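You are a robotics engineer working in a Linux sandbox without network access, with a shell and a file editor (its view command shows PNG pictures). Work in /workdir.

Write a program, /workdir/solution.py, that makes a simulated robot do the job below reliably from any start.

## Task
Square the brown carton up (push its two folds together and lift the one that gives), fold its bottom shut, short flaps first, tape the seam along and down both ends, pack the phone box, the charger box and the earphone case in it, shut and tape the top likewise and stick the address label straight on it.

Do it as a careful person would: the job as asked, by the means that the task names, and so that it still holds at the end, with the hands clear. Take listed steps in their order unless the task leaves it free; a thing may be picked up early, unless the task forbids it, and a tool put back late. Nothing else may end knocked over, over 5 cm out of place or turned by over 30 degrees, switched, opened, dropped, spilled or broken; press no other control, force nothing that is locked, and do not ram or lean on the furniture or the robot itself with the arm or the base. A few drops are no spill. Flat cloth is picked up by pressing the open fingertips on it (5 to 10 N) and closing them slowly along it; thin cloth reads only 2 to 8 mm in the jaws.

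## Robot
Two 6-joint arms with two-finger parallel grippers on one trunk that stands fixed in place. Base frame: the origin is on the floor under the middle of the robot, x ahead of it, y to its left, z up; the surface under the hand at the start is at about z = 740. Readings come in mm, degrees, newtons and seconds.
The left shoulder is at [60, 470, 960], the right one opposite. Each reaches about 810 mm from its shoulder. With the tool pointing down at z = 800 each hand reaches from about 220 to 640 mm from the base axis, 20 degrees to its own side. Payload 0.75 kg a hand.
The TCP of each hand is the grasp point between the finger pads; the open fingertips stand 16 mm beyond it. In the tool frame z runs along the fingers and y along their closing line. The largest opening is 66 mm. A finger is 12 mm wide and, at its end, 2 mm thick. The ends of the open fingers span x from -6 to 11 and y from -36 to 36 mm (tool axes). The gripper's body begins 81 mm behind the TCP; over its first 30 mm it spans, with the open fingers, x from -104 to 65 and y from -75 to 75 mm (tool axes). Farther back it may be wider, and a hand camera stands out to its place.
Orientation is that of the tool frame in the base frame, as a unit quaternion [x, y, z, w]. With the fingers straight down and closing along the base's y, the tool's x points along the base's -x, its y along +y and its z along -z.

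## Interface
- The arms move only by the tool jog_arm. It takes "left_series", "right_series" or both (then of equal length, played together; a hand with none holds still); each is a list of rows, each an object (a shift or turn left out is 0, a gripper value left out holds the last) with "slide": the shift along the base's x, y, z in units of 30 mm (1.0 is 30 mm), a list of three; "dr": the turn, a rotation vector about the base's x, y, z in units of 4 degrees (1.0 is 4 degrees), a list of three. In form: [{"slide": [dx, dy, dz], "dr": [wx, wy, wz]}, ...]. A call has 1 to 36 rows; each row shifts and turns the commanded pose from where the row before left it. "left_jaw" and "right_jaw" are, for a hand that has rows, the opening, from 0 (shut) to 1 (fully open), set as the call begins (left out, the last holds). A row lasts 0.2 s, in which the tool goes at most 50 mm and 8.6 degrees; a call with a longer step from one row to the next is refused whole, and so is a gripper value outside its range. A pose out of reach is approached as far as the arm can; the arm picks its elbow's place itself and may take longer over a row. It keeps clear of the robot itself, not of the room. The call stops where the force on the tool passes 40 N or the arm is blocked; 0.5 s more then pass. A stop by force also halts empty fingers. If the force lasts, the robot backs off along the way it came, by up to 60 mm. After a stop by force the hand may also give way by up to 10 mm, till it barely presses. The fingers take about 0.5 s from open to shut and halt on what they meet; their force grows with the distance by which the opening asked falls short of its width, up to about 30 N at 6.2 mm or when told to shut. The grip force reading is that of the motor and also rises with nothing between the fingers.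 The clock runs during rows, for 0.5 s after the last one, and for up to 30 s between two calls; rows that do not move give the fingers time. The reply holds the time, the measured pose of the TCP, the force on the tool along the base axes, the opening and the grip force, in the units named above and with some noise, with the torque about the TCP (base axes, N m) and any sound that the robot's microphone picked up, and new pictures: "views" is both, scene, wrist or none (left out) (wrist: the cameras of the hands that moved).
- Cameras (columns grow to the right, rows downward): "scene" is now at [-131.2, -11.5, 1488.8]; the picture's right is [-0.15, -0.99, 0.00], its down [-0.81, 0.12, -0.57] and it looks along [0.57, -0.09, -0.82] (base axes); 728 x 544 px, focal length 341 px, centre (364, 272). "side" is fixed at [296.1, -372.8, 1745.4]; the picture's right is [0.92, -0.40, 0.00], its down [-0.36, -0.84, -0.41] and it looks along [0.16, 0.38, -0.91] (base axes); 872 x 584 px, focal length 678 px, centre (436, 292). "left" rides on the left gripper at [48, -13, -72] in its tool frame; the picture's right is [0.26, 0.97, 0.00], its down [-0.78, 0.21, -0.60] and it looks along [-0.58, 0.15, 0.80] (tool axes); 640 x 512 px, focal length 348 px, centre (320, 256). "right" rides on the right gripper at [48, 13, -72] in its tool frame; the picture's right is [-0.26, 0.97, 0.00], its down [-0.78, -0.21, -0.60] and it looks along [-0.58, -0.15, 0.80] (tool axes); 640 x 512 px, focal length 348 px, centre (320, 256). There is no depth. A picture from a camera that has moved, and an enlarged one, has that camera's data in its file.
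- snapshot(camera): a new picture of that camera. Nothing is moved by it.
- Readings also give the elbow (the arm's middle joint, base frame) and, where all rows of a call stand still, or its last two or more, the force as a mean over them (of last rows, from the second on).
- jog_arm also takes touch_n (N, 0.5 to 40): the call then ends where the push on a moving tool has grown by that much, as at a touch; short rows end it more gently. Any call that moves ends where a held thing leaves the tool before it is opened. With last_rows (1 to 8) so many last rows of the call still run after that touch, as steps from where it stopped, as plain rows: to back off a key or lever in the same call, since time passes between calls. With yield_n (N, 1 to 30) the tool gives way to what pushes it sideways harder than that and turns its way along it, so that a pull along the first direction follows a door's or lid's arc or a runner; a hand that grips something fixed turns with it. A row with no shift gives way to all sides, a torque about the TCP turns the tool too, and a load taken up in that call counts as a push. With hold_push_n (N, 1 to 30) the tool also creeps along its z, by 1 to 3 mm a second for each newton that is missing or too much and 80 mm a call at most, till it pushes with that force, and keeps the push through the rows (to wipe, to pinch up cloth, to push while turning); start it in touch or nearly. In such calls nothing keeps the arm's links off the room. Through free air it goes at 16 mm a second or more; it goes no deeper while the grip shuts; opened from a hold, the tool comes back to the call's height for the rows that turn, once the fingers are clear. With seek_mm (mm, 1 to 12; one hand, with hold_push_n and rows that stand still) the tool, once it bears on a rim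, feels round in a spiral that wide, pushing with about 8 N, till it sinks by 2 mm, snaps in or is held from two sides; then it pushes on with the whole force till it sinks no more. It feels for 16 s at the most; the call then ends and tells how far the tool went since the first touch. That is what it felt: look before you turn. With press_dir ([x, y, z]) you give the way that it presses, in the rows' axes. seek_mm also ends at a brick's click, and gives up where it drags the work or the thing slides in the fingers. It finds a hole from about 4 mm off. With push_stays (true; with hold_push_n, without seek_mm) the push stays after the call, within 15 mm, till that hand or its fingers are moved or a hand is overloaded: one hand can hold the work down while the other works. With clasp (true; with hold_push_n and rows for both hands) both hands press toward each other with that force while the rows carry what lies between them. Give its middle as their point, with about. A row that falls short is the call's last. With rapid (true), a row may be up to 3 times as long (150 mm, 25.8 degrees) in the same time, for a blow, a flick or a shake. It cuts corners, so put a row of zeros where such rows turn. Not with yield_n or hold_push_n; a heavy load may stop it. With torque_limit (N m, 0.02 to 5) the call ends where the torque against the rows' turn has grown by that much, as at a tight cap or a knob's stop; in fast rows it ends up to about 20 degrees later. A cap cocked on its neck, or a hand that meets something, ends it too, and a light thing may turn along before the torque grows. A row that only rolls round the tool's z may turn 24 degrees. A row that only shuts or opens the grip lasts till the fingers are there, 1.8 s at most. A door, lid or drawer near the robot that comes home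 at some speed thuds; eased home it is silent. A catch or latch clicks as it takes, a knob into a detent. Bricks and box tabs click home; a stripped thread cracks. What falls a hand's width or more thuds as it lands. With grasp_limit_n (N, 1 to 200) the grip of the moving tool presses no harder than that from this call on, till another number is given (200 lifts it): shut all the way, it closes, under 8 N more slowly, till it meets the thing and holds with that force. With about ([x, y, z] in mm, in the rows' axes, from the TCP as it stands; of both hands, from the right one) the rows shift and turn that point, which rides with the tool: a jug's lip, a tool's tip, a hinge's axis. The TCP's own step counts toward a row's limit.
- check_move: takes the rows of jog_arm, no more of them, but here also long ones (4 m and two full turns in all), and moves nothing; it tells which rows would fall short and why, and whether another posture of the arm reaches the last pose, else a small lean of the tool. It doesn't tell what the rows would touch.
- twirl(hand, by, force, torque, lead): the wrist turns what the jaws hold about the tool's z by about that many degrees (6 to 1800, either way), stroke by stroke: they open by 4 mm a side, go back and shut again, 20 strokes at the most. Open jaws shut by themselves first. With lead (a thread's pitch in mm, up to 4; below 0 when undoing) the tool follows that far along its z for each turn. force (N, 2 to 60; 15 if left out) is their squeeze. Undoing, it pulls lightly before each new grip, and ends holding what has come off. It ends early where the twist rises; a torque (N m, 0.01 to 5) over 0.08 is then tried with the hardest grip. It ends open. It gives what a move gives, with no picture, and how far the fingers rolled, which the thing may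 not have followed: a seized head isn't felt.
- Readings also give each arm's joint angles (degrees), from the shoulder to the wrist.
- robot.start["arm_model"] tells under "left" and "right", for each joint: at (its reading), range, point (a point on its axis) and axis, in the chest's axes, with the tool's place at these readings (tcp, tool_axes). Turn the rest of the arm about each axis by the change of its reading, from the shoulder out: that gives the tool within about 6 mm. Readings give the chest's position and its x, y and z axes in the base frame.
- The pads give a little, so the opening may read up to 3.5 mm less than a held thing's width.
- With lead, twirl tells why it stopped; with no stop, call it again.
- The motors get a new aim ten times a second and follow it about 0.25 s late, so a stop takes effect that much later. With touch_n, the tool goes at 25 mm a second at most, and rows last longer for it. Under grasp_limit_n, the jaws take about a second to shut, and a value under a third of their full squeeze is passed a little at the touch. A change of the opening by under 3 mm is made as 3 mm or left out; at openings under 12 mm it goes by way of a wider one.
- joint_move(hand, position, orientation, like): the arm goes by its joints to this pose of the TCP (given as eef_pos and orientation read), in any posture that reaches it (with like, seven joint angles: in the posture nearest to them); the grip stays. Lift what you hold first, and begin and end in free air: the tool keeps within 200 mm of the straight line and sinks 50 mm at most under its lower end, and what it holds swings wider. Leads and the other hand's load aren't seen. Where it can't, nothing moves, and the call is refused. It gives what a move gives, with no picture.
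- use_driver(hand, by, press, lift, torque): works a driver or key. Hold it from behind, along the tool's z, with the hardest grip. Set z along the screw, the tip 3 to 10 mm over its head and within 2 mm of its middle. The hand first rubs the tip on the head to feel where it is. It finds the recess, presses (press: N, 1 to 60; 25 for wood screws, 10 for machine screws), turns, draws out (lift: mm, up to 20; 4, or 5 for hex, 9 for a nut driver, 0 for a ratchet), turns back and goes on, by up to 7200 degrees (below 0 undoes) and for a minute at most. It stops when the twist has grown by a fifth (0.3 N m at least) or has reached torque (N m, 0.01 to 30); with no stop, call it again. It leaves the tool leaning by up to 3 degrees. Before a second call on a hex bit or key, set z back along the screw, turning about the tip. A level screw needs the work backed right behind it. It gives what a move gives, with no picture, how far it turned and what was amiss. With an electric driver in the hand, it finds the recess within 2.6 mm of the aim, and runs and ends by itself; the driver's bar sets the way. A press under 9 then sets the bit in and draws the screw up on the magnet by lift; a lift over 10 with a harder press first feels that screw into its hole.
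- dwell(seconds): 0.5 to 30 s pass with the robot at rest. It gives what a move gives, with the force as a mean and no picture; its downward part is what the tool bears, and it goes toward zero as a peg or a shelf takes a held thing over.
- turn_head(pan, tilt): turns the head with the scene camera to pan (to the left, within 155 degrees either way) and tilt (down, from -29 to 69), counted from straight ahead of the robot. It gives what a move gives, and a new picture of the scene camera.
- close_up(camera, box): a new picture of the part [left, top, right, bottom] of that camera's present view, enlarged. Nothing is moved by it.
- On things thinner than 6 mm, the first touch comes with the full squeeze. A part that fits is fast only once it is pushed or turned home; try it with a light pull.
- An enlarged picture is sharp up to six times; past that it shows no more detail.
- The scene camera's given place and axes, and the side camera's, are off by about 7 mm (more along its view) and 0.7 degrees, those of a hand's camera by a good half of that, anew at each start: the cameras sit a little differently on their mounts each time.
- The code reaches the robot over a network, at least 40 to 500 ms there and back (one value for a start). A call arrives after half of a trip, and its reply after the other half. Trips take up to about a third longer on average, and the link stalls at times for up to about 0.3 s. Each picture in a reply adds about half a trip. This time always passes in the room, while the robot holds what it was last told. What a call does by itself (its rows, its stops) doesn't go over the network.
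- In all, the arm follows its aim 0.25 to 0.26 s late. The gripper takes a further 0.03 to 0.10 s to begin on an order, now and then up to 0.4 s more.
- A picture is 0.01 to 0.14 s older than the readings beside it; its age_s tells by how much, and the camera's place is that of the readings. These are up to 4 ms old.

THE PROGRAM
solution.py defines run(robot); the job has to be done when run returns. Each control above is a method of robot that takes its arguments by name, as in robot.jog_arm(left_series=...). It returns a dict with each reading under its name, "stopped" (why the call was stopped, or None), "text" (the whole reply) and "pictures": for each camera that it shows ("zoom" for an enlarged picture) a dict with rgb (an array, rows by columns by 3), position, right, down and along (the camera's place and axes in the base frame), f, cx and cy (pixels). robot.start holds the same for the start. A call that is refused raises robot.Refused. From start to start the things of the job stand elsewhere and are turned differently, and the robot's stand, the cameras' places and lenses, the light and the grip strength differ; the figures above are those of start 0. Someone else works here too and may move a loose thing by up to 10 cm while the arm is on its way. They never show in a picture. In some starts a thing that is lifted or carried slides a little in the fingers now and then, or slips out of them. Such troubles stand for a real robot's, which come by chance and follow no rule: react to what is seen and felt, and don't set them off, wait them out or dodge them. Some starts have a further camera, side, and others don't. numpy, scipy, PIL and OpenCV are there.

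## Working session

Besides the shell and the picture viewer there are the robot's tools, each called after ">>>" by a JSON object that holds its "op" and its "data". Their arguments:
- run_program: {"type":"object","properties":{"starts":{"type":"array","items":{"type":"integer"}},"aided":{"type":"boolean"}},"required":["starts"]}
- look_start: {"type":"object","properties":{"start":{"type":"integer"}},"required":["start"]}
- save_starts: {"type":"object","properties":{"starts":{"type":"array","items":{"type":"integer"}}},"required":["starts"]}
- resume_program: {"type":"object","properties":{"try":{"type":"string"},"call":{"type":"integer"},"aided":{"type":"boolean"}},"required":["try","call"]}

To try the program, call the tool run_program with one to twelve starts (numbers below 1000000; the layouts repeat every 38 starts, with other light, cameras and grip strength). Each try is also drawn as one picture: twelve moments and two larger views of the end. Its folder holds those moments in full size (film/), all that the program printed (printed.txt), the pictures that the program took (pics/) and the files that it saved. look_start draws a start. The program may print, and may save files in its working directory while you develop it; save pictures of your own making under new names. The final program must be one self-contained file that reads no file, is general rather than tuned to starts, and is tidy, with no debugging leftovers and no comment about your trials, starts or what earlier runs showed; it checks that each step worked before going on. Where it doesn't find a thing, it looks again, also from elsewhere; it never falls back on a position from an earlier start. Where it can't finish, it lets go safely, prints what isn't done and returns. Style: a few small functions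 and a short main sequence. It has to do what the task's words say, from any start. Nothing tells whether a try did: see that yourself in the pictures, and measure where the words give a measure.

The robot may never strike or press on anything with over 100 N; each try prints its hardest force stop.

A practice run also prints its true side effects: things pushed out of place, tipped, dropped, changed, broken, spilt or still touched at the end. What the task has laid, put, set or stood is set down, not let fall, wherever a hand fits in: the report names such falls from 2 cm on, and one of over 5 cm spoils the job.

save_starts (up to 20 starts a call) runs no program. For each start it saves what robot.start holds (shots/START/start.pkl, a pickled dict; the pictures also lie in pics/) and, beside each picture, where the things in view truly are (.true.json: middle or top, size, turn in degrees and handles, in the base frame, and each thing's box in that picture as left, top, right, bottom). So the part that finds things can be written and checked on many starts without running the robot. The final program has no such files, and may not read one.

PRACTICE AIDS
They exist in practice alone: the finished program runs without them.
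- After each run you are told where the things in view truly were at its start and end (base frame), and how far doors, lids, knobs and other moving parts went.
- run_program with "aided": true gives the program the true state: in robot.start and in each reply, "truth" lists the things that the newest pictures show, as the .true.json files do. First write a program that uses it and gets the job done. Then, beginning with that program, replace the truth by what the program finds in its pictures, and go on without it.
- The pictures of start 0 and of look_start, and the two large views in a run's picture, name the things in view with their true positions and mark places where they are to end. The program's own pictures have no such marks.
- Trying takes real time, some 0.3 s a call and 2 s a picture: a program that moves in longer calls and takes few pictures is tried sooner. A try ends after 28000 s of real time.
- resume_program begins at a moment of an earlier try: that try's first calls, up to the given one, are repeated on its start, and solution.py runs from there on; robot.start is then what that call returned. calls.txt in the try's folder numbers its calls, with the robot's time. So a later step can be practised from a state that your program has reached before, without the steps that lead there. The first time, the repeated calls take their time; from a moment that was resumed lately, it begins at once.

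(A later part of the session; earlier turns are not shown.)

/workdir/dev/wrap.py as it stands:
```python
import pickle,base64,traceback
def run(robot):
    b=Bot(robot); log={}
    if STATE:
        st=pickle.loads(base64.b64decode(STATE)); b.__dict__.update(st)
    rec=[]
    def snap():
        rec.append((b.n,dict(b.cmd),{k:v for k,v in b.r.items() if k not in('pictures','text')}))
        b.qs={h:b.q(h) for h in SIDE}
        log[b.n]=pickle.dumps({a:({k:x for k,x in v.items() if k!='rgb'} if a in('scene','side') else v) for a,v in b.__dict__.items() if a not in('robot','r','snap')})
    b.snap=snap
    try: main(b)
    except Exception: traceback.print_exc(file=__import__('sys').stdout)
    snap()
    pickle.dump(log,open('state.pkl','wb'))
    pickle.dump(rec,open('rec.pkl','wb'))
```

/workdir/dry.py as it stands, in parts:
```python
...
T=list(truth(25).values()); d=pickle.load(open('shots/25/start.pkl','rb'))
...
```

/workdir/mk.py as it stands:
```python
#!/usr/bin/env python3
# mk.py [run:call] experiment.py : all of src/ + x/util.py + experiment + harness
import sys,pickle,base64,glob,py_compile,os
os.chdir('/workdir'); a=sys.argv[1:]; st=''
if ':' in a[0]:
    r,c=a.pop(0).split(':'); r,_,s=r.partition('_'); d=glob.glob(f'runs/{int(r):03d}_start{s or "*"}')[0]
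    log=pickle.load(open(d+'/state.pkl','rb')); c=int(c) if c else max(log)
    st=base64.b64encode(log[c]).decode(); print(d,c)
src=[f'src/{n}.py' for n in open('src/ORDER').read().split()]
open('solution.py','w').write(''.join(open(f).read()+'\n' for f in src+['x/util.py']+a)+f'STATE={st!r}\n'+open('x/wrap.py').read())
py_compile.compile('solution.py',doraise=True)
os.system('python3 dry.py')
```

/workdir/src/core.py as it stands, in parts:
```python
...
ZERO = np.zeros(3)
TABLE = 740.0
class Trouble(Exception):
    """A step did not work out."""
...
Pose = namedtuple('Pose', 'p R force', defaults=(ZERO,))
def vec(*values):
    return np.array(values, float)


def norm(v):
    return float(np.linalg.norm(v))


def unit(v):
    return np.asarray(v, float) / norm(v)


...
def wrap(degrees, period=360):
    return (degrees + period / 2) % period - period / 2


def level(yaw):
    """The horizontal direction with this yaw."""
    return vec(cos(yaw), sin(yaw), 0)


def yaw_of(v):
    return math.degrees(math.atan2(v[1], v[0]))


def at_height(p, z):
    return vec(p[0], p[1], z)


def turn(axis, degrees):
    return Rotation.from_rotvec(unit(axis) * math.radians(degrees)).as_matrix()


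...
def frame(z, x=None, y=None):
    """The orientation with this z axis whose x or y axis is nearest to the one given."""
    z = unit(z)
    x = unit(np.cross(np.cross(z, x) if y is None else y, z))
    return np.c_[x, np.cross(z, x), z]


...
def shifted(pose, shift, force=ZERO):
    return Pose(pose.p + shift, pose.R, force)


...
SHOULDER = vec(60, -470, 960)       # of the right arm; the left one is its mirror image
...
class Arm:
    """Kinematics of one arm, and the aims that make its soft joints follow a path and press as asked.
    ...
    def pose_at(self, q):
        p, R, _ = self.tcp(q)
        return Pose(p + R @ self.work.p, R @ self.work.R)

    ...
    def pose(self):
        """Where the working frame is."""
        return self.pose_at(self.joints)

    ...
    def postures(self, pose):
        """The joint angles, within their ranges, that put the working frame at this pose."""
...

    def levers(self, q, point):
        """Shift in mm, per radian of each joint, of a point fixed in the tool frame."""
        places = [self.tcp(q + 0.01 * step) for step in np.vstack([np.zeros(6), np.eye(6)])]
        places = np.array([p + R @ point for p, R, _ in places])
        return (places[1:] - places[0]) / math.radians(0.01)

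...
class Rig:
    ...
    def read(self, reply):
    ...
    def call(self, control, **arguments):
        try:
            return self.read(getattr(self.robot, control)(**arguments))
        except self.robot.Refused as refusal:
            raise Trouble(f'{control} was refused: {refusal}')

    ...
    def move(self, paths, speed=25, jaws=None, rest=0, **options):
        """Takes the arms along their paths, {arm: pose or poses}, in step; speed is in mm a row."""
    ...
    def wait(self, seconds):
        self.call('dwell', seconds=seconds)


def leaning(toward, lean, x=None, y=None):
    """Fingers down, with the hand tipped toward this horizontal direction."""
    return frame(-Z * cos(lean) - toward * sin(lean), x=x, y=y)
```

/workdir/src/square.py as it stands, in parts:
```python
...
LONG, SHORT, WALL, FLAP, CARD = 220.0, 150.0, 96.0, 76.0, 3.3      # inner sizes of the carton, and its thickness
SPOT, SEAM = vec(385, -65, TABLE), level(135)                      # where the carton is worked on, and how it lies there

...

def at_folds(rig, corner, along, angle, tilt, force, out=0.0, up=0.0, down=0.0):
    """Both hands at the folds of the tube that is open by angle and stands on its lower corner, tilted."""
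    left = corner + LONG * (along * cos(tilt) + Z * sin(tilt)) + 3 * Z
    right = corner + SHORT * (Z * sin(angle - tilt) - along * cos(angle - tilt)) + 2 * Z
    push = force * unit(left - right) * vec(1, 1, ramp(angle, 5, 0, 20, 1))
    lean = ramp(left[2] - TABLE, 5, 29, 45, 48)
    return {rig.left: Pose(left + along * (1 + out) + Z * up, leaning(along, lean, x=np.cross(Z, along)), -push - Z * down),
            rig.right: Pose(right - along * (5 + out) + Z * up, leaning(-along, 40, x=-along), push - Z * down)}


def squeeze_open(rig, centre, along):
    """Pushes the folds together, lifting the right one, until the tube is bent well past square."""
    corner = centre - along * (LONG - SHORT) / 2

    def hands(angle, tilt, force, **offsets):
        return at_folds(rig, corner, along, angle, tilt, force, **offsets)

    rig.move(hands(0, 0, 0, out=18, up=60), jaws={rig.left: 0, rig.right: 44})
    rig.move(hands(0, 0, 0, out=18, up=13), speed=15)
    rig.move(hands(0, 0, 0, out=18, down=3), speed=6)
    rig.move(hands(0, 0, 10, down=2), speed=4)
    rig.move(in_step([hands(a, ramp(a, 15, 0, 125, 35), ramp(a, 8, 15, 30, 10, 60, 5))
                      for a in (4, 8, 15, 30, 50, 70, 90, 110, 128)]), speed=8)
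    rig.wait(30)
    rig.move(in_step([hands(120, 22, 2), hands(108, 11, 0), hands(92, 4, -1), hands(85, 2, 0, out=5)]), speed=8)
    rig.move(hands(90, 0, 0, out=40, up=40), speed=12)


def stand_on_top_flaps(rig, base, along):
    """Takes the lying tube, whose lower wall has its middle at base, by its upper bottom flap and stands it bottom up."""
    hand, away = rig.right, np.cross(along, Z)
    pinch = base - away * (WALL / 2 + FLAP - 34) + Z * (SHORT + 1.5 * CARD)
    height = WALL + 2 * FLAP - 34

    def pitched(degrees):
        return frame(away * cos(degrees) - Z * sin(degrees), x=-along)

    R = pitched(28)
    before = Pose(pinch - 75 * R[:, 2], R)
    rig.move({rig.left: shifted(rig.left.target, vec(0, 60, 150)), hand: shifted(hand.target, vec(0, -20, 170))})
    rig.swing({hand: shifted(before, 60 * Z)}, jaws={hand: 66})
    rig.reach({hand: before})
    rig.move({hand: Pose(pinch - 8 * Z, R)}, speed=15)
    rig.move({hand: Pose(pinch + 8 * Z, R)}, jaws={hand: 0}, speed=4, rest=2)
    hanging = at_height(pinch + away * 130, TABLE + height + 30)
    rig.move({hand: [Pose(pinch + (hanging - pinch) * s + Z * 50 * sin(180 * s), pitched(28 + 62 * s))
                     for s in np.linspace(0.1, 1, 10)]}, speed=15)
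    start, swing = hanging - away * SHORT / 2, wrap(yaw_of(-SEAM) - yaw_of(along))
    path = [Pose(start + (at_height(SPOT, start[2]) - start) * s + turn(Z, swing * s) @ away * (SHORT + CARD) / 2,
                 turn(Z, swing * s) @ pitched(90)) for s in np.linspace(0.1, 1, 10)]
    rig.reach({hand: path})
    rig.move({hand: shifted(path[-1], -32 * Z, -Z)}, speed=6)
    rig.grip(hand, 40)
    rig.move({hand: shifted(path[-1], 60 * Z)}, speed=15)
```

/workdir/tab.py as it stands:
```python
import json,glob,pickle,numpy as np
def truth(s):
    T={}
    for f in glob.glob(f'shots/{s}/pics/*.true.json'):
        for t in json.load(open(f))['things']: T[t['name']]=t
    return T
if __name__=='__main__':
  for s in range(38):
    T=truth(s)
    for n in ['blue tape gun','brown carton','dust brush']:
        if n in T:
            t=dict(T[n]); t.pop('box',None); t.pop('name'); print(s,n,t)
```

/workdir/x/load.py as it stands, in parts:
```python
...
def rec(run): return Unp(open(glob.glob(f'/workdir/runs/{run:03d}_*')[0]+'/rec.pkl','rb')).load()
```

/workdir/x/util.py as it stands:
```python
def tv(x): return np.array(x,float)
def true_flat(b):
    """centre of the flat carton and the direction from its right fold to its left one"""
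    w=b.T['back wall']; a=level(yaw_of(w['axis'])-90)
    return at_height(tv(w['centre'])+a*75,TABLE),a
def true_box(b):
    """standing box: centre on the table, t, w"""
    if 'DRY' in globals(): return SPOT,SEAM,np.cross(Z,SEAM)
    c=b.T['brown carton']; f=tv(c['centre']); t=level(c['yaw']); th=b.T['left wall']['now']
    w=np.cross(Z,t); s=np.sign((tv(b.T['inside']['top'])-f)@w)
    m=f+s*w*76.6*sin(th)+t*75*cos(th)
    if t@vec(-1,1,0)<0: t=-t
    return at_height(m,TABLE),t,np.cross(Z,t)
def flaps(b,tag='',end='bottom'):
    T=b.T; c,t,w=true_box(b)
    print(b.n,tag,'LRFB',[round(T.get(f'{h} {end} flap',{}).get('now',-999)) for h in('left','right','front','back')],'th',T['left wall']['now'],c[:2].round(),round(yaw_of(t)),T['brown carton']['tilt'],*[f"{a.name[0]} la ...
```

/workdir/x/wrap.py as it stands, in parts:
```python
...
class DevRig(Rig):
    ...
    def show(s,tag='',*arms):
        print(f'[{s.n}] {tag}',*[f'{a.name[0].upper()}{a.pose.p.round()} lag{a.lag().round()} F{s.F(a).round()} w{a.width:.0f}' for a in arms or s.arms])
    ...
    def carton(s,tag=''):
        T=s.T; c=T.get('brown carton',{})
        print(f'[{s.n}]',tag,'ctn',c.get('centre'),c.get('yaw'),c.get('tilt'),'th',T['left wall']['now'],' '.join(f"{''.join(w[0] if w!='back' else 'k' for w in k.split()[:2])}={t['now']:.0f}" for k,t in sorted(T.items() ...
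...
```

```bash
cd /workdir; python3 - <<'E'
s=open('src/core.py').read()
s=s.replace('''    def levers(self, q, point):''','''    def reaches(self, pose):
        """Whether the arm gets there with its elbow still well bent."""
        return any(q[2] > 48 for q in self.postures(pose))

    def homeward(self, point):
        """The horizontal direction from a point to the shoulder."""
        return unit(at_height(self.mirror @ SHOULDER - point, 0))

    def levers(self, q, point):''')
open('src/core.py','w').write(s)
s=open('src/square.py').read()
s=s.replace("SPOT, SEAM = vec(385, -65, TABLE), level(135)   ","SPOT, SEAM = vec(372, -70, TABLE), level(137)   ")
s=s.replace('''def at_folds(''','''def drag_points(rig, stops):
    """For each hand, its poses on a point of the flat carton that it reaches at all stops; None if there is none."""
    options = {arm: [] for arm in rig.arms}
    for arm in rig.arms:
        for length in np.linspace(-160, 160, 9):
            for width in np.linspace(-100, 100, 5):
                points = [centre + along * length + np.cross(along, Z) * width + 12 * Z for centre, along in stops]
                home = arm.homeward(points[0])
                poses = [Pose(p, leaning(home, 35 if arm is rig.left else 22, x=home)) for p in points]
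                if all(pose.p[0] > 290 and arm.reaches(pose) for pose in poses):
                    options[arm].append(poses)

    def merit(pair):
        left, right = (np.array([pose.p for pose in poses]) for poses in pair)
        off_middle = norm(at_height((left[0] + right[0]) / 2 - stops[0][0], 0))
        return min(norm(left[0] - right[0]), 300) - off_middle if np.all((left - right)[:, 1] > 170) else -math.inf

    best = max(((a, b) for a in options[rig.left] for b in options[rig.right]), key=merit, default=None)
    return dict(zip(rig.arms, best)) if best and merit(best) > 0 else None


def drag_flat(rig, centre, along, goal):
    """Slides the flat carton, under both hands' fingertips, toward lying across the table at goal."""
    swing = wrap(90 - yaw_of(along))
    for part in (1, 0.7, 0.5, 0.3, 0.15):
        paths = drag_points(rig, [(centre + (goal - centre) * s, turn(Z, swing * s) @ along) for s in np.linspace(0, part, 6)])
        if paths:
            break
    else:
        raise Trouble('the flat carton is out of reach')
    rig.swing({arm: shifted(path[0], 110 * Z) for arm, path in paths.items()}, jaws={rig.left: 0, rig.right: 0})
    rig.move({arm: shifted(path[0], 12 * Z) for arm, path in paths.items()})
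    rig.move({arm: shifted(path[0], ZERO, -4 * Z) for arm, path in paths.items()}, speed=8)
    rig.move({arm: [shifted(b, ZERO, 1.6 * (b.p - a.p) / max(norm(b.p - a.p), 4) - 4 * Z) for a, b in zip(path, path[1:])]
              for arm, path in paths.items()}, speed=12)
    rig.move({arm: [path[-1], shifted(path[-1], 110 * Z)] for arm, path in paths.items()})


def at_folds(''')
open('src/square.py','w').write(s)
s=open('x/util.py').read()
s=s.replace("""    if 'DRY' in globals(): return SPOT,SEAM,np.cross(Z,SEAM)
""","""    if 'DRY' in globals() and b.T['left wall']['now']<60: return SPOT,SEAM,np.cross(Z,SEAM)
""")
s+='''
def prelude(b):
    b.call('turn_head',pan=-15,tilt=55)
    b.swing({a:Pose(vec(300,a.side*330,1060),frame(-Z,x=-X)) for a in b.arms})
    b.call('turn_head',pan=-15,tilt=55)
def lay_flat(b):
    goal=vec(375,max(-190,b.T['blue tape gun']['handles'][0][1]+331),TABLE)
    for i in range(6):
        c,a=true_flat(b); print('flat',c,round(yaw_of(a)),'goal',goal[1])
        if norm(c-goal)<12 and abs(wrap(yaw_of(a)-90))<5: break
        drag_flat(b,c,a,goal)
        if 'DRY' in globals(): return goal,Y
    return c,a
def true_base(b):
    if 'DRY' in globals(): return vec(375,-200,TABLE),Y
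    c=b.T['brown carton']; return at_height(tv(c['centre']),TABLE),-level(c['yaw'])
'''
open('x/util.py','w').write(s)
E
cat > x/a1.py <<'E'
def main(b):
    prelude(b)
    c,a=lay_flat(b)
    squeeze_open(b,c,a); b.carton('squared')
    stand_on_top_flaps(b,*true_base(b)); flaps(b,'S1')
E
cat x/s1.py; ./mk.py x/a1.py
```

```text
def main(b):
    f=b.T['brown carton']; stand_on_top_flaps(b,at_height(f['centre'],TABLE),level(f['yaw']+180)); flaps(b)
    print(b.T['front wall'] if 'front wall' in b.T else '', [ (k,v['centre']) for k,v in b.T.items() if 'wall' in k],b.T['brown carton'])
    b.zoom(SPOT+150*Z,250)
dry left: [ 30. -15.  80. -17.   8. -24.] .. [ 63.  48. 103.  82.  92.  49.] right: [ -12.  -15.   71.  -80.    7. -150.] .. [ 97.  31. 138.  59.  95.  96.]
```

>>> {"op": "run_program", "data": {"starts": [19,15], "aided": true}}

```text
start 19: the program ran to its end; ended at 104 s after 30 calls; force stops 0; side effects: none; picture: runs/065_start19/film.png
truly, at the start (base frame, mm): brown carton middle [470.0, -66.0, 742.0], turned -89.0 degrees; phone box middle [420.0, 130.0, 757.0], turned -88.0 degrees; brown carton inside top [428.0, -67.0, 818.0], turned -89.0 degrees; charger box middle [480.0, 246.0, 757.0], turned 89.0 degrees; earphone case middle [592.0, 250.0, 752.0], turned 88.0 degrees; address label middle [685.0, 130.0, 815.0], turned -90.0 degrees; brown carton left bottom flap middle [387.0, -33.0, 748.0], turned to 0.0 degrees (shut 90.0, open 0.0); brown carton front bottom flap middle [384.0, -68.0, 742.0], turned to 0.0 degrees (shut 90.0, open 0.0); brown carton back bottom flap middle [387.0, -218.0, 751.0], turned to 0.0 degrees (shut 90.0, open 0.0); brown carton left wall middle [469.0, -31.0, 748.0], turned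 to 2.0 degrees (shut 90.0, open 0.0); brown carton back wall middle [473.0, -216.0, 751.0], turned to 178.0 degrees (shut 90.0, open 0.0); yellow test lead middle [425.0, 387.0, 743.0]; brown carton left top flap middle [551.0, -29.0, 748.0], turned to 0.0 degrees (shut 90.0, open 0.0); brown carton front top flap middle [556.0, -64.0, 742.0], turned to 0.0 degrees (shut 90.0, open 0.0); brown carton back top flap middle [559.0, -214.0, 751.0], turned to 0.0 degrees (shut 90.0, open 0.0); white test lead middle [530.0, 389.0, 742.0]
truly, at the end (base frame, mm): brown carton middle [376.0, -86.0, 742.0], turned -88.0 degrees; phone box middle [420.0, 130.0, 757.0], turned -88.0 degrees; brown carton inside top [333.0, -88.0, 818.0], turned -88.0 degrees; charger box middle [480.0, 246.0, 757.0], turned 89.0 degrees; earphone case middle [592.0, 250.0, 752.0], turned 88.0 degrees; address label middle [685.0, 130.0, 815.0], turned -90.0 degrees; brown carton left wall middle [374.0, -51.0, 748.0], turned to 2.0 degrees (shut 90.0, open 0.0); brown carton left top flap middle [457.0, -48.0, 748.0], turned to 0.0 degrees (shut 90.0, open 0.0); brown carton left bottom flap middle [292.0, -54.0, 747.0], turned to 1.3 degrees (shut 90.0, open 0.0); brown carton front top flap middle [462.0, -83.0, 742.0], turned to 0.0 degrees (shut 90.0, open 0.0); brown carton front bottom flap middle [289.0, -89.0, 741.0], turned to -1.1 degrees (shut 90.0, open 0.0); brown carton back bottom flap middle [295.0, -239.0, 751.0], turned to 0.0 degrees (shut 90.0, open 0.0); brown carton back wall middle [381.0, -236.0, 751.0], turned to 178.0 degrees (shut 90.0, open 0.0); yellow test lead middle [425.0, 387.0, 743.0]; brown carton back top flap middle [467.0, -233.0, 751.0], turned to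 0.0 degrees (shut 90.0, open 0.0); label feeder middle [711.0, 130.0, 777.0], turned -90.0 degrees
truly, parts that move: brown carton left bottom flap turns from 90 (shut) to 0 (open) degrees: 0 at the start, 0 to 1.4 on the way, 1.3 at the end; brown carton front bottom flap turns from 90 (shut) to 0 (open) degrees: 0 at the start, -1.1 to 0 on the way, -1.1 at the end; brown carton back bottom flap turns from 90 (shut) to 0 (open) degrees: 0 at the start, 0 to 0 on the way, 0 at the end; brown carton left wall turns from 90 (shut) to 0 (open) degrees: 2 at the start, 2 to 2 on the way, 2 at the end; brown carton back wall turns from 90 (shut) to 0 (open) degrees: 178 at the start, 178 to 178 on the way, 178 at the end; brown carton left top flap turns from 90 (shut) to 0 (open) degrees: 0 at the start, 0 to 0 on the way, 0 at the end; brown carton front top flap turns from 90 (shut) to 0 (open) degrees: 0 at the start, 0 to 0 on the way, 0 at the end; brown carton back top flap turns from 90 (shut) to 0 (open) degrees: 0 at the start, 0 to 0 on the way, 0 at the end
flat [ 471.5 -141.   740. ] 91 goal -187.0
flat [ 379.3 -183.   740. ] 91 goal -187.0
[16] squared ctn [376.0, -86.0, 742.0] -88.0 0 th 2.0 
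30 S1 LRFB [1, -999, -1, 0] th 2.0 [ 376. -161.] 92 0 l lag[ 0.  2. -1.] F3 r lag[-1. -1.  4.] F10

start 15: the program ran to its end; ended at 27 s after 12 calls; force stops 1, the hardest at 46 N; side effects: post buds on the floor; post gun is still touched; picture: runs/065_start15/film.png
truly, at the start (base frame, mm): phone box middle [309.0, 155.0, 757.0], turned -82.0 degrees; brown carton inside top [460.0, -73.0, 818.0], turned -155.0 degrees; charger box middle [494.0, 137.0, 757.0], turned 31.0 degrees; earphone case middle [297.0, 31.0, 752.0], turned 95.0 degrees; address label middle [590.0, 89.0, 815.0], turned -87.0 degrees; brown carton back wall middle [342.0, -174.0, 751.0], turned to 178.0 degrees (shut 90.0, open 0.0); brown carton back bottom flap middle [305.0, -96.0, 751.0], turned to 0.0 degrees (shut 90.0, open 0.0); brown carton back top flap middle [378.0, -253.0, 751.0], turned to 0.0 degrees (shut 90.0, open 0.0); brown carton left wall middle [509.0, -96.0, 748.0], turned to 2.0 degrees (shut 90.0, open 0.0); brown carton front bottom flap middle [441.0, -33.0, 742.0], turned to 0.0 degrees (shut 90.0, open 0.0); brown carton front top flap middle [514.0, -189.0, 742.0], turned to 0.0 degrees (shut 90.0, open 0.0); brown carton left bottom flap middle [475.0, -21.0, 748.0], turned to 0.0 degrees (shut 90.0, open 0.0); brown carton left top flap middle [544.0, -171.0, 748.0], turned to 0.0 degrees (shut 90.0, open 0.0); label feeder middle [616.0, 90.0, 777.0], turned -87.0 degrees; white test lead middle [430.0, 389.0, 742.0]; yellow test lead middle [325.0, 386.0, 743.0]
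truly, at the end (base frame, mm): phone box middle [309.0, 155.0, 757.0], turned -82.0 degrees; brown carton inside top [328.0, -57.0, 818.0], turned -91.0 degrees; charger box middle [494.0, 137.0, 757.0], turned 31.0 degrees; earphone case middle [186.0, 53.0, 12.0], turned 68.0 degrees; address label middle [590.0, 89.0, 815.0], turned -87.0 degrees; brown carton left wall middle [370.0, -23.0, 748.0], turned to 2.0 degrees (shut 90.0, open 0.0); brown carton right wall middle [366.0, -243.0, 744.0], turned to 2.0 degrees (shut 90.0, open 0.0); brown carton left bottom flap middle [288.0, -21.0, 748.0], turned to 0.4 degrees (shut 90.0, open 0.0); brown carton left top flap middle [453.0, -24.0, 748.0], turned to 0.0 degrees (shut 90.0, open 0.0); brown carton right top flap middle [449.0, -244.0, 744.0], turned to -0.1 degrees (shut 90.0, open 0.0); brown carton right bottom flap middle [284.0, -241.0, 744.0], turned to -0.0 degrees (shut 90.0, open 0.0); brown carton back wall middle [367.0, -208.0, 751.0], turned to 178.0 degrees (shut 90.0, open 0.0); brown carton front bottom flap middle [283.0, -56.0, 742.0], turned to 0.0 degrees (shut 90.0, open 0.0); brown carton front top flap middle [456.0, -59.0, 742.0], turned to 0.1 degrees (shut 90.0, open 0.0); blue tape gun middle [471.0, -459.0, 769.0], turned -5.0 degrees; brown carton back top flap middle [453.0, -209.0, 751.0], turned to 0.5 degrees (shut 90.0, open 0.0)
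truly, parts that move: brown carton back wall turns from 90 (shut) to 0 (open) degrees: 178 at the start, 178 to 178 on the way, 178 at the end; brown carton back bottom flap turns from 90 (shut) to 0 (open) degrees: 0 at the start, 0 to 0 on the way, 0 at the end; brown carton back top flap turns from 90 (shut) to 0 (open) degrees: 0 at the start, 0 to 0.5 on the way, 0.5 at the end; brown carton left wall turns from 90 (shut) to 0 (open) degrees: 2 at the start, 2 to 2 on the way, 2 at the end; brown carton front bottom flap turns from 90 (shut) to 0 (open) degrees: 0 at the start, 0 to 0 on the way, 0 at the end; brown carton front top flap turns from 90 (shut) to 0 (open) degrees: 0 at the start, 0 to 0.1 on the way, 0.1 at the end; brown carton left bottom flap turns from 90 (shut) to 0 (open) degrees: 0 at the start, 0 to 0.4 on the way, 0.4 at the end; brown carton left top flap turns from 90 (shut) to 0 (open) degrees: 0 at the start, 0 to 0 on the way, 0 at the end
flat [ 410.1 -142.6  740. ] 25 goal -137.0
TEXT 7 heard: thud
flat [ 368.5 -132.   740. ] 89 goal -137.0
STOP 12 stopped in row 4 (right hand): the force on the tool passed its limit at 46 N (the readings are from after the
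Traceback (most recent call last):
  File "solution.py", line 377, in squeeze_open
    rig.move(hands(0, 0, 10, down=2), speed=4)
    ~~~~~~~~^^^^^^^^^^^^^^^^^^^^^^^^^^^^^^^^^^
  File "solution.py", line 244, in move
    self.play({arm: track[1:] + track[-1:] * rest for arm, track in tracks.items()}, jaws, **options)
    ~~~~~~~~~^^^^^^^^^^^^^^^^^^^^^^^^^^^^^^^^^^^^^^^^^^^^^^^^^^^^^^^^^^^^^^^^^^^^^^^^^^^^^^^^^^^^^^^^
  File "solution.py", line 511, in play
    Rig.play(s,*a,**k); s.snap()
    ~~~~~~~~^^^^^^^^^^
  File "solution.py", line 271, in play
    raise Trouble(reply['stopped'] or 'an arm was in its own way or the other one\'s')
<run_path>.Trouble: stopped in row 4 (right hand): the force on the tool passed its limit at 46 N (the readings are from after the stop); the commanded pose is now the measured one
[12] end L[370.  59. 740.] lag[0. 0. 0.] F[ 4. -7.  0.] w0 R[ 365. -339.  746.] lag[0. 0. 0.] F[-1.  1.  0.] w44
```

```bash
cd /workdir; cat x/load.py; cat runs/065_start19/calls.txt | cut -c1-150 | head -20; ls runs/065_start19 runs/065_start19/film; python3 - <<'E'
exec(open('x/load.py').read())
import pickle
np.set_printoptions(precision=1,suppress=True,linewidth=200)
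for r in ('065_start19','065_start15'):
  R=pickle.load(open(f'runs/{r}/rec.pkl','rb')) if 0 else rec(r)
E
```

```text
import sys,pickle,io,glob,types,numpy as np
G={'__name__':'sol'}
exec(''.join(open(f'/workdir/src/{n}.py').read()+'\n' for n in open('/workdir/src/ORDER').read().split())+open('/workdir/x/util.py').read()+'STATE=""\n'+open('/workdir/x/wrap.py').read(),G)
globals().update({k:v for k,v in G.items() if k!='__name__'})
def rec(run): return Unp(open(glob.glob(f'/workdir/runs/{run:03d}_*')[0]+'/rec.pkl','rb')).load()
1 1.5 s turn_head
2 4.8 s jog_arm
3 6.0 s turn_head
4 9.4 s jog_arm
5 11.0 s jog_arm
6 12.1 s jog_arm
7 14.9 s jog_arm
8 17.0 s jog_arm
9 20.5 s jog_arm
10 22.0 s jog_arm
11 23.4 s jog_arm
12 25.1 s jog_arm
13 33.1 s jog_arm
14 63.9 s dwell
15 68.7 s jog_arm
16 70.2 s jog_arm
17 72.4 s jog_arm
18 77.6 s jog_arm
19 79.0 s jog_arm
20 79.9 s jog_arm
runs/065_start19:
calls.txt
film
film.png
pics
printed.txt
rec.pkl
solution.py
state.pkl

runs/065_start19/film:
00_0s.png
01_2s.png
02_6s.png
03_20s.png
04_33s.png
05_64s.png
06_70s.png
07_78s.png
08_83s.png
09_97s.png
10_102s.png
11_104s.pngTraceback (most recent call last):
  File "<stdin>", line 5, in <module>
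  File "<string>", line 5, in rec
ValueError: Unknown format code 'd' for object of type 'str'
```

View /workdir/runs/065_start19/film.png

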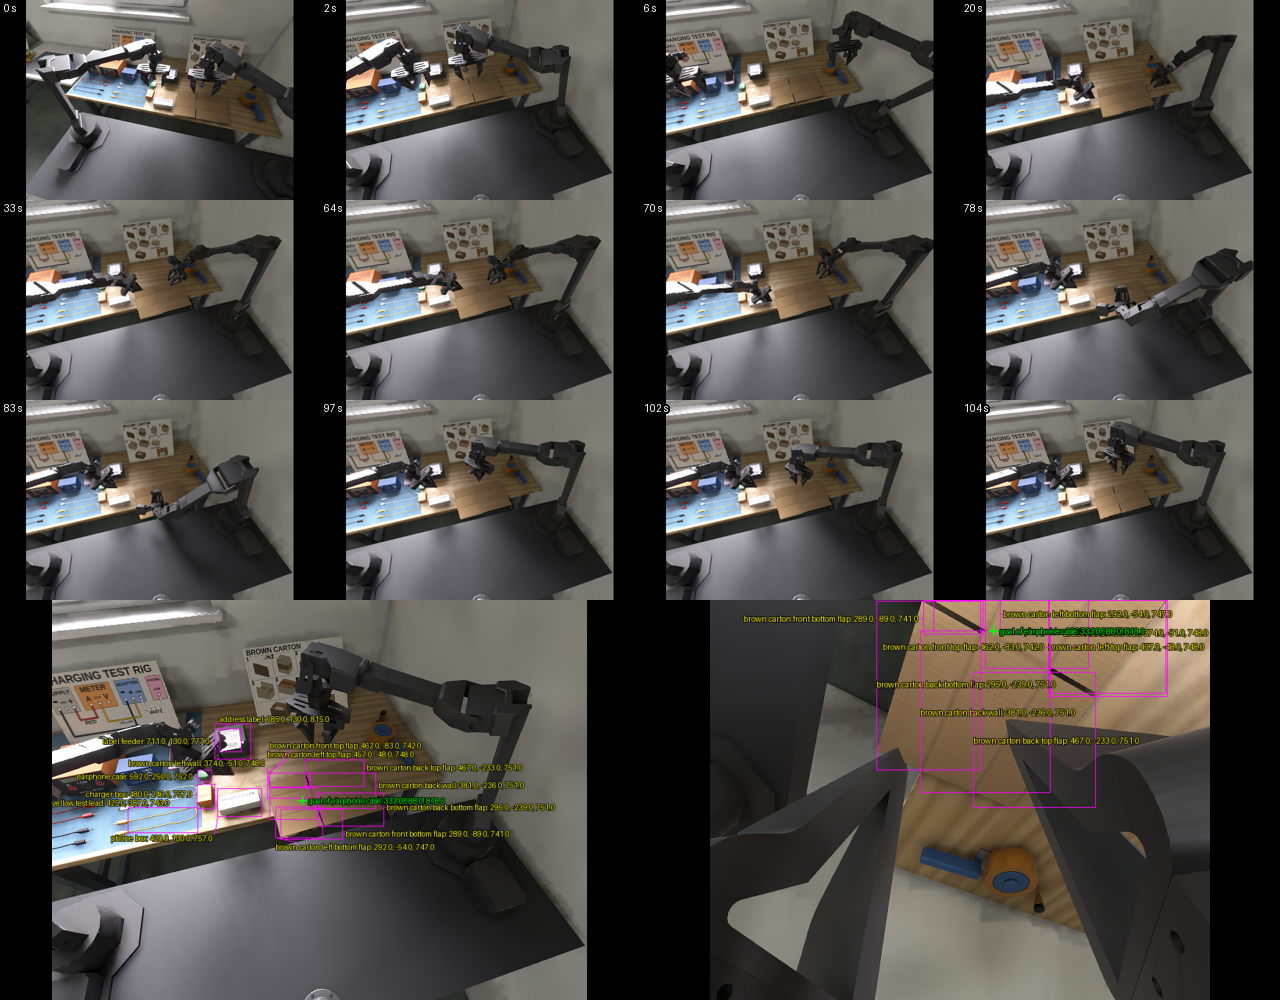

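```bash
cd /workdir; python3 - <<'E'
from tab import truth
for s in range(38):
    T=truth(s); g=lambda k:[round(x) for x in T[k]['centre'][:2]] if k in T else None
    y=T.get('yellow test lead',{}).get('corners')
    print(s,g('yellow test lead'),y and [c[:2] for c in y[:2]],g('address label'),g('blue tape gun'))
E
cat ortho.py
```

```text
0 [325, 386] [[303.0, 502.0], [308.0, 290.0]] [587, 176] None
1 [325, 386] [[303.0, 502.0], [308.0, 290.0]] [611, 140] None
2 [325, 386] [[303.0, 502.0], [308.0, 290.0]] [629, 101] None
3 [325, 336] [[303.0, 452.0], [308.0, 240.0]] [591, 87] None
4 [325, 386] [[303.0, 502.0], [308.0, 290.0]] [616, 122] None
5 [325, 386] [[303.0, 502.0], [308.0, 290.0]] [604, 146] None
6 [275, 387] [[253.0, 502.0], [258.0, 290.0]] [585, 89] None
7 [325, 386] [[303.0, 502.0], [308.0, 290.0]] [629, 109] None
8 [375, 287] [[353.0, 402.0], [358.0, 190.0]] [558, 1] None
9 [325, 386] [[303.0, 502.0], [308.0, 290.0]] [625, 103] None
10 [325, 386] [[303.0, 502.0], [308.0, 290.0]] [583, 108] None
11 [325, 386] [[303.0, 502.0], [308.0, 290.0]] [561, 123] None
12 [325, 386] [[303.0, 502.0], [308.0, 290.0]] [585, 130] None
13 [325, 387] [[303.0, 502.0], [308.0, 290.0]] [561, 189] None
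14 [375, 336] [[353.0, 452.0], [358.0, 240.0]] [610, 115] None
15 [325, 386] [[303.0, 502.0], [308.0, 290.0]] [590, 89] None
16 [325, 387] [[303.0, 502.0], [308.0, 290.0]] [593, 107] [474, -463]
17 None None [556, 3] None
18 [325, 386] [[303.0, 502.0], [308.0, 290.0]] [625, 133] None
19 [425, 387] [[403.0, 502.0], [408.0, 290.0]] [685, 130] None
20 [375, 336] [[353.0, 452.0], [358.0, 240.0]] [635, 80] None
21 [325, 386] [[303.0, 502.0], [308.0, 290.0]] [608, 164] None
22 [325, 286] [[303.0, 402.0], [308.0, 190.0]] [585, 30] None
23 [325, 386] [[303.0, 502.0], [308.0, 290.0]] [522, 107] None
24 [325, 386] [[303.0, 502.0], [308.0, 290.0]] [562, 104] None
25 [325, 336] [[303.0, 452.0], [308.0, 240.0]] [585, 80] [464, -543]
26 [375, 336] [[353.0, 452.0], [358.0, 240.0]] [635, 80] None
27 None None [523, 217] [461, -437]
28 [325, 387] [[303.0, 502.0], [308.0, 290.0]] [617, 109] [492, -484]
29 [375, 336] [[353.0, 452.0], [358.0, 240.0]] [635, 80] [514, -543]
30 [325, 336] [[303.0, 452.0], [308.0, 240.0]] [585, 80] None
31 [325, 386] [[303.0, 502.0], [308.0, 290.0]] [632, 129] None
32 None None [582, 89] [480, -426]
33 [325, 386] [[303.0, 502.0], [308.0, 290.0]] [561, 208] None
34 [325, 287] [[303.0, 402.0], [308.0, 190.0]] [585, 30] None
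35 [375, 336] [[353.0, 452.0], [358.0, 240.0]] [653, 78] [534, -552]
36 [325, 386] [[303.0, 502.0], [308.0, 290.0]] [604, 99] None
37 [325, 286] [[303.0, 402.0], [308.0, 190.0]] [620, 63] None
exec(open('/workdir/dev/lib.py').read())
import pickle
from PIL import Image
def ortho(p,z=740,x0=150,x1=850,y0=-750,y1=350,s=2.):
    xs=np.arange(x1,x0,-s); ys=np.arange(y1,y0,-s); P=np.stack(np.broadcast_arrays(xs[:,None],ys[None],z),-1)
    uv=proj(p,P).astype(np.float32); return cv2.remap(p['rgb'],uv[...,0],uv[...,1],cv2.INTER_LINEAR)
if __name__=='__main__':
    import sys
    ims=[]
    for s in map(int,sys.argv[1:]):
        d=pickle.load(open(f'shots/{s}/start.pkl','rb')); im=ortho(d['pictures']['side'],s=2.5)
        im=np.clip(255*(im/255.)**0.7,0,255).astype(np.uint8)
        for x in range(200,850,100): cv2.line(im,(0,int((850-x)/2.5)),(999,int((850-x)/2.5)),(0,255,255) if x==400 else (0,120,120),1)
        for y in range(-700,350,100): cv2.line(im,(int((350-y)/2.5),0),(int((350-y)/2.5),999),(0,255,255) if y==0 else (0,120,120),1)
        cv2.putText(im,str(s),(4,18),0,0.6,(255,255,0),2); ims.append(im)
    Image.fromarray(np.vstack([np.hstack(ims[i:i+4]) for i in range(0,len(ims),4)])).save('tmp/a.png')
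```

```bash
cd /workdir; python3 - <<'E'
import pickle
print([s for s in range(38) if 'side' in pickle.load(open(f'shots/{s}/start.pkl','rb'))['pictures']])
E
sed -i "s/d\['pictures'\]\['side'\]/d['pictures'].get('side') or d['pictures']['scene']/" ortho.py; python3 ortho.py 19 8 14 6 17 27 32 31 20 26 35 4
```

```text
[0, 1, 2, 3, 4, 5, 6, 7, 8, 9, 10, 11, 12, 13, 14, 15, 16, 17, 18, 19, 20, 21, 22, 23, 24, 25, 26, 27, 28, 29, 30, 31, 32, 33, 34, 35, 36, 37]
```

View /workdir/tmp/a.png

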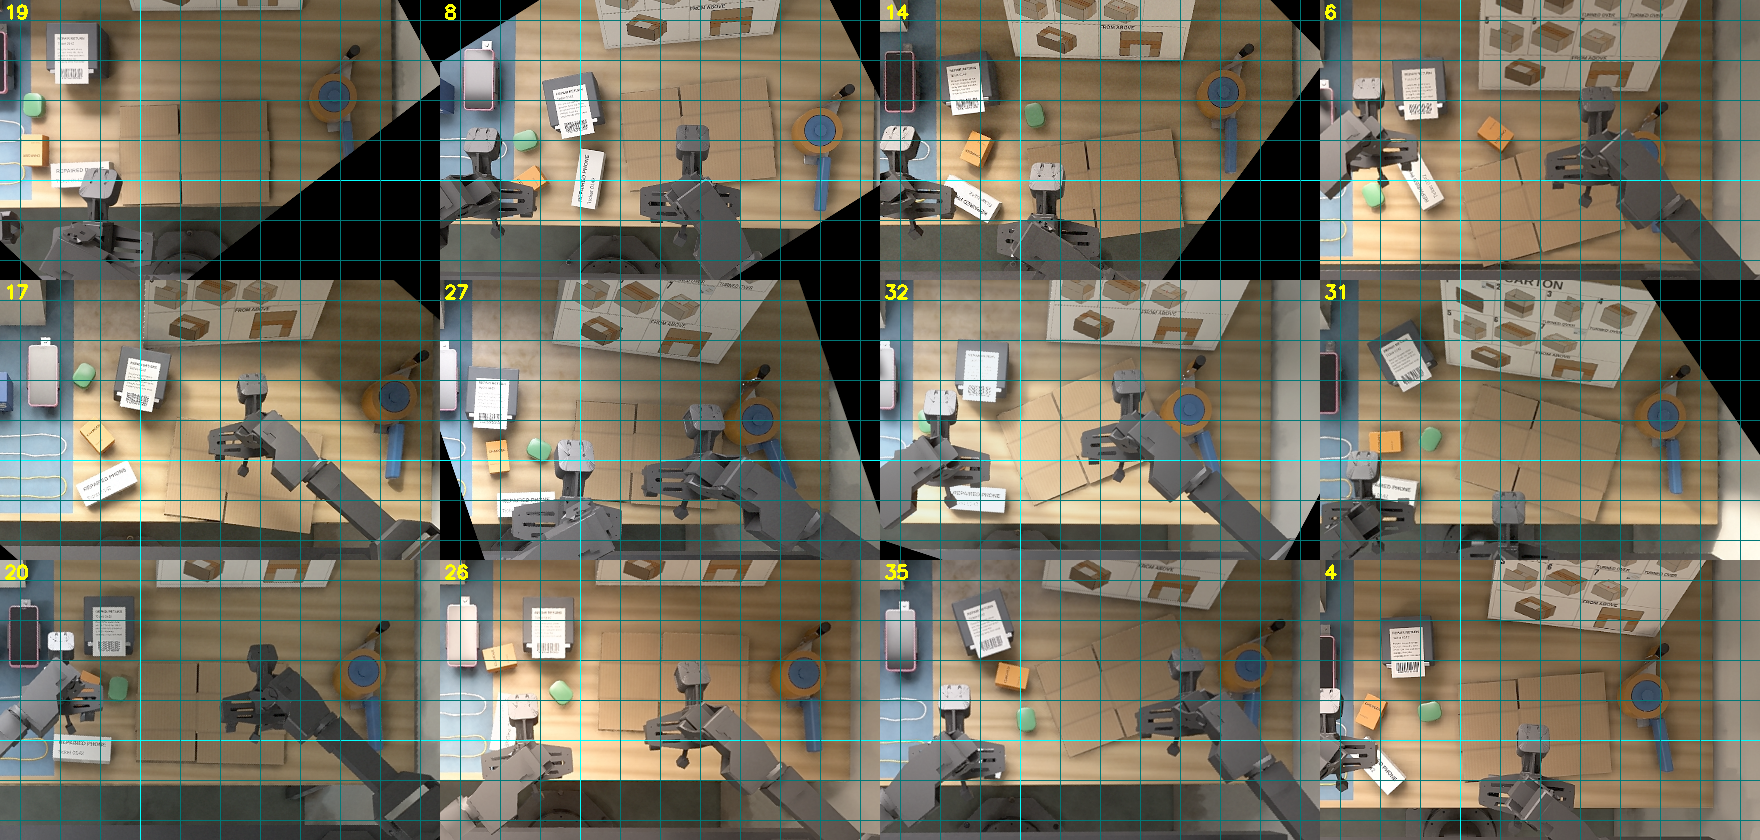

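```bash
cd /workdir
sed -i 's|^def rec.*|def rec(run,s="*"): return Unp(open(glob.glob(f"/workdir/runs/{run:03d}_start{s}")[0]+"/rec.pkl","rb")).load()|' x/load.py; python3 - <<'E'
exec(open('x/load.py').read())
A=[Arm('left'),Arm('right')]
for s in (19,15):
  for n,r in rec(65,s):
    if 6<=n<=15: print(n,*[f'{a.name[0]} goal{a.pose_at(x[0]).p} is{a.pose_at(x[1]).p} f{x[3]}' for a,x in zip(A,r)])
E
cat x/p4.py; tail -25 runs/062*/printed.txt | cut -c1-200
```

```text
6 l goal[418.3  18.  752. ] is[416.   17.3 749.3] f[ 0.  0. -4.] r goal[ 524.7 -300.   752. ] is[ 522.9 -303.8  756.1] f[ 0.  0. -4.]
7 l goal[325. -27. 752.] is[334.5 -20.5 747.4] f[-1.4 -0.7 -4. ] r goal[ 425. -347.  752.] is[ 433.7 -349.1  760.4] f[-1.4 -0.7 -4. ]
8 l goal[325. -27. 862.] is[323.2 -27.6 853.6] f[0. 0. 0.] r goal[ 425. -347.  862.] is[ 425.  -348.3  862.9] f[0. 0. 0.]
9 l goal[377.2  21.  803. ] is[377.6  20.5 800.2] f[0. 0. 0.] r goal[ 381.3 -391.   802. ] is[ 380.  -392.3  801.5] f[0. 0. 0.]
10 l goal[377.2  21.  756. ] is[375.8  23.3 750.9] f[0. 0. 0.] r goal[ 381.3 -391.   755. ] is[ 379.8 -392.5  754.4] f[0. 0. 0.]
11 l goal[377.2  21.  743. ] is[376.6  17.6 741.9] f[ 0.  0. -3.] r goal[ 381.3 -391.   742. ] is[ 379.1 -393.   741.2] f[ 0.  0. -3.]
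12 l goal[377.4   3.  743. ] is[362.5 -13.5 745.6] f[  0.1 -10.   -2. ] r goal[ 381.1 -373.   742. ] is[ 372.4 -360.3  741.5] f[-0.1 10.  -2. ]
13 l goal[377.8 -36.8 869.2] is[371.4 -45.9 867.9] f[ 0.  -5.   0.7] r goal[ 379.6 -215.2  891.8] is[ 374.9 -210.2  892.5] f[-0.   5.  -0.7]
14 l goal[377.8 -36.8 869.2] is[371.6 -48.5 876.3] f[ 0.  -5.   0.7] r goal[ 379.6 -215.2  891.8] is[ 377.6 -208.5  893.7] f[-0.   5.  -0.7]
15 l goal[377.3   7.9 750.7] is[377.4   7.6 747.7] f[0. 0. 0.] r goal[ 379.9 -246.3  890.9] is[ 378.5 -247.6  888.3] f[0. 0. 0.]
6 l goal[534.4 -30.1 752. ] is[537.4 -32.7 753.4] f[ 0.  0. -4.] r goal[ 322.1 -238.3  752. ] is[ 319.1 -239.1  751.8] f[ 0.  0. -4.]
7 l goal[325.  23. 752.] is[329.4  22.3 752. ] f[-1.6 -0.2 -4. ] r goal[ 425. -257.  752.] is[ 428.7 -254.7  753.4] f[ 1.5  0.6 -4. ]
8 l goal[325.  23. 862.] is[325.4  22.6 857.5] f[0. 0. 0.] r goal[ 425. -257.  862.] is[ 425.8 -255.1  861. ] f[0. 0. 0.]
9 l goal[372.6  71.9 803. ] is[373.8  71.7 801.8] f[0. 0. 0.] r goal[ 364.3 -340.   802. ] is[ 364.7 -338.   801.4] f[0. 0. 0.]
10 l goal[372.6  71.9 756. ] is[372.9  72.6 752.9] f[0. 0. 0.] r goal[ 364.3 -340.   755. ] is[ 365.2 -339.1  754.8] f[0. 0. 0.]
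11 l goal[372.6  71.9 743. ] is[371.9  72.7 739.9] f[ 0.  0. -3.] r goal[ 364.3 -340.   742. ] is[ 364.8 -339.   745.5] f[ 0.  0. -3.]
12 l goal[372.2  53.9 743. ] is[369.8  59.  740.2] f[ -0.2 -10.   -2. ] r goal[ 364.7 -322.   742. ] is[ 365.1 -338.8  746.1] f[ 0.2 10.  -2. ]
def main(b):
    c,a=true_flat(b); squeeze_open(b,c,a)
[15]  ctn [387.0, -100.0, 742.0] -89.0 0 th 4.4 
[16] 8 L[382.   9. 744.] lag[-2.  4. -1.] F[-0. 13. -1.] w0 R[ 380. -362.  761.] lag[0. 0. 1.] F[  6. -15.  -7.] w44
[16]  ctn [388.0, -100.0, 742.0] -89.0 0 th 8.6 
[17] 15 L[382.   8. 745.] lag[-2.  5. -2.] F[-4. 14. -2.] w0 R[ 379. -359.  779.] lag[1. 1. 2.] F[  6. -12.  -6.] w44
[17]  ctn [388.0, -101.0, 743.0] -89.0 0 th 16.0 
[18] 30 L[380.   8. 761.] lag[-0.  4. -0.] F[ 8. -0. -9.] w0 R[ 380. -350.  804.] lag[-0.  1.  2.] F[  5. -12.  -4.] w44
[18]  ctn [386.0, -101.0, 751.0] -88.0 5 th 30.5 
[19] 50 L[381.   6. 786.] lag[-1.  3. -0.] F[ 8. -1. -8.] w0 R[ 382. -329.  836.] lag[-2. -1. -0.] F[-0. -6. -3.] w44
[19]  ctn [386.0, -103.0, 762.0] -88.0 10 th 50.8 
[20] 70 L[383.  -0. 810.] lag[-3.  3. -0.] F[ 1.  5. -7.] w0 R[ 384. -303.  862.] lag[-4. -1. -1.] F[ 1. -4. -2.] w44
[20]  ctn [388.0, -107.0, 774.0] -88.0 17 th 71.5 
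[21] 90 L[382.  -9. 833.] lag[-2.  4. -1.] F[ 1.  4. -6.] w0 R[ 383. -268.  881.] lag[-3. -6. -2.] F[ 1. -2. -2.] w44
[21]  ctn [388.0, -112.0, 786.0] -88.0 24 th 93.7 
[22] 110 L[376. -25. 855.] lag[ 4.  8. -1.] F[-0.  1. -6.] w0 R[ 380. -232.  892.] lag[-0. -8. -2.] F[ 2. -1. -4.] w44
[22]  ctn [384.0, -121.0, 797.0] -86.0 30 th 116.2 
[23] 125 L[374. -36. 870.] lag[ 6.  9. -1.] F[ 2.  0. -6.] w0 R[ 381. -205.  891.] lag[-1. -8.  1.] F[-6. -6.  2.] w44
[23]  ctn [382.0, -127.0, 805.0] -86.0 35 th 131.5 
[25]  ctn [382.0, -127.0, 810.0] -86.0 38 th 134.4 
[26]  ctn [382.0, -127.0, 811.0] -86.0 39 th 135.0 
[26]  L[373. -40. 882.] lag[  7.  13. -13.] F[ 1.  1. -2.] w0 R[ 382. -201.  891.] lag[ -2. -12.   1.] F[ 0. -1.  0.] w44
[27] 120 ctn [386.0, -117.0, 789.0] -89.0 26 th 127.2 
[28] 112 ctn [387.0, -132.0, 771.0] -88.0 16 th 126.9 
[29] 97 ctn [386.0, -154.0, 755.0] -89.0 7 th 118.2 
[30] 90 ctn [387.0, -162.0, 744.0] -89.0 1 th 112.1 
[31] free ctn [387.0, -163.0, 742.0] -89.0 0 th 93.3 
```

```bash
cd /workdir
python3 - <<'E'
s=open('src/square.py').read()
s=s.replace('''    rig.move(hands(0, 0, 0, out=18, up=60), jaws={rig.left: 0, rig.right: 44})
    rig.move(hands(0, 0, 0, out=18, up=13), speed=15)
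    rig.move(hands(0, 0, 0, out=18, down=3), speed=6)
    rig.move(hands(0, 0, 10, down=2), speed=4)
''','''    rig.move(hands(0, 0, 0, out=14, up=70), jaws={rig.left: 0, rig.right: 44})
    rig.move(hands(0, 0, 0, out=14, up=15), speed=15)
    rig.move(hands(0, 0, 0, out=14, down=5), speed=6); rig.show('down')
    rig.move(hands(0, 0, 2, out=-6, down=5), speed=4); rig.show('in')
    rig.move(hands(0, 0, 11, out=-2, down=3), speed=4); rig.show('push'); rig.carton()
''')
s=s.replace("    rig.wait(30)\n","    rig.show('open'); rig.carton(); rig.wait(30)\n")
s=s.replace("def stand_on_top_flaps(rig, base, along):","def stand_on_top_flaps(rig, base, along, spot):").replace("at_height(SPOT, start[2])","at_height(spot, start[2])")
open('src/square.py','w').write(s)
s=open('x/util.py').read()
s=s.replace("goal=vec(375,max(-190,b.T['blue tape gun']['handles'][0][1]+331),TABLE)","goal=vec(max(375,true_edge(b)+70),max(-190,b.T['blue tape gun']['handles'][0][1]+350),TABLE)")
s+='''
def true_edge(b): return b.T['yellow test lead']['centre'][0]-85 if 'yellow test lead' in b.T else 240
def spot(b): return vec(max(372,true_edge(b)+85),-70,TABLE)
'''
open('x/util.py','w').write(s)
E
sed -i 's/\*true_base(b))/*true_base(b),spot(b))/' x/a1.py; ./mk.py x/a1.py
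```

```text
dry left: [ 30. -15.  80. -17.   8. -24.] .. [ 63.  48. 103.  82.  92.  49.] right: [ -11.  -15.   71.  -80.    7. -150.] .. [ 97.  31. 138.  60.  95.  96.]
```

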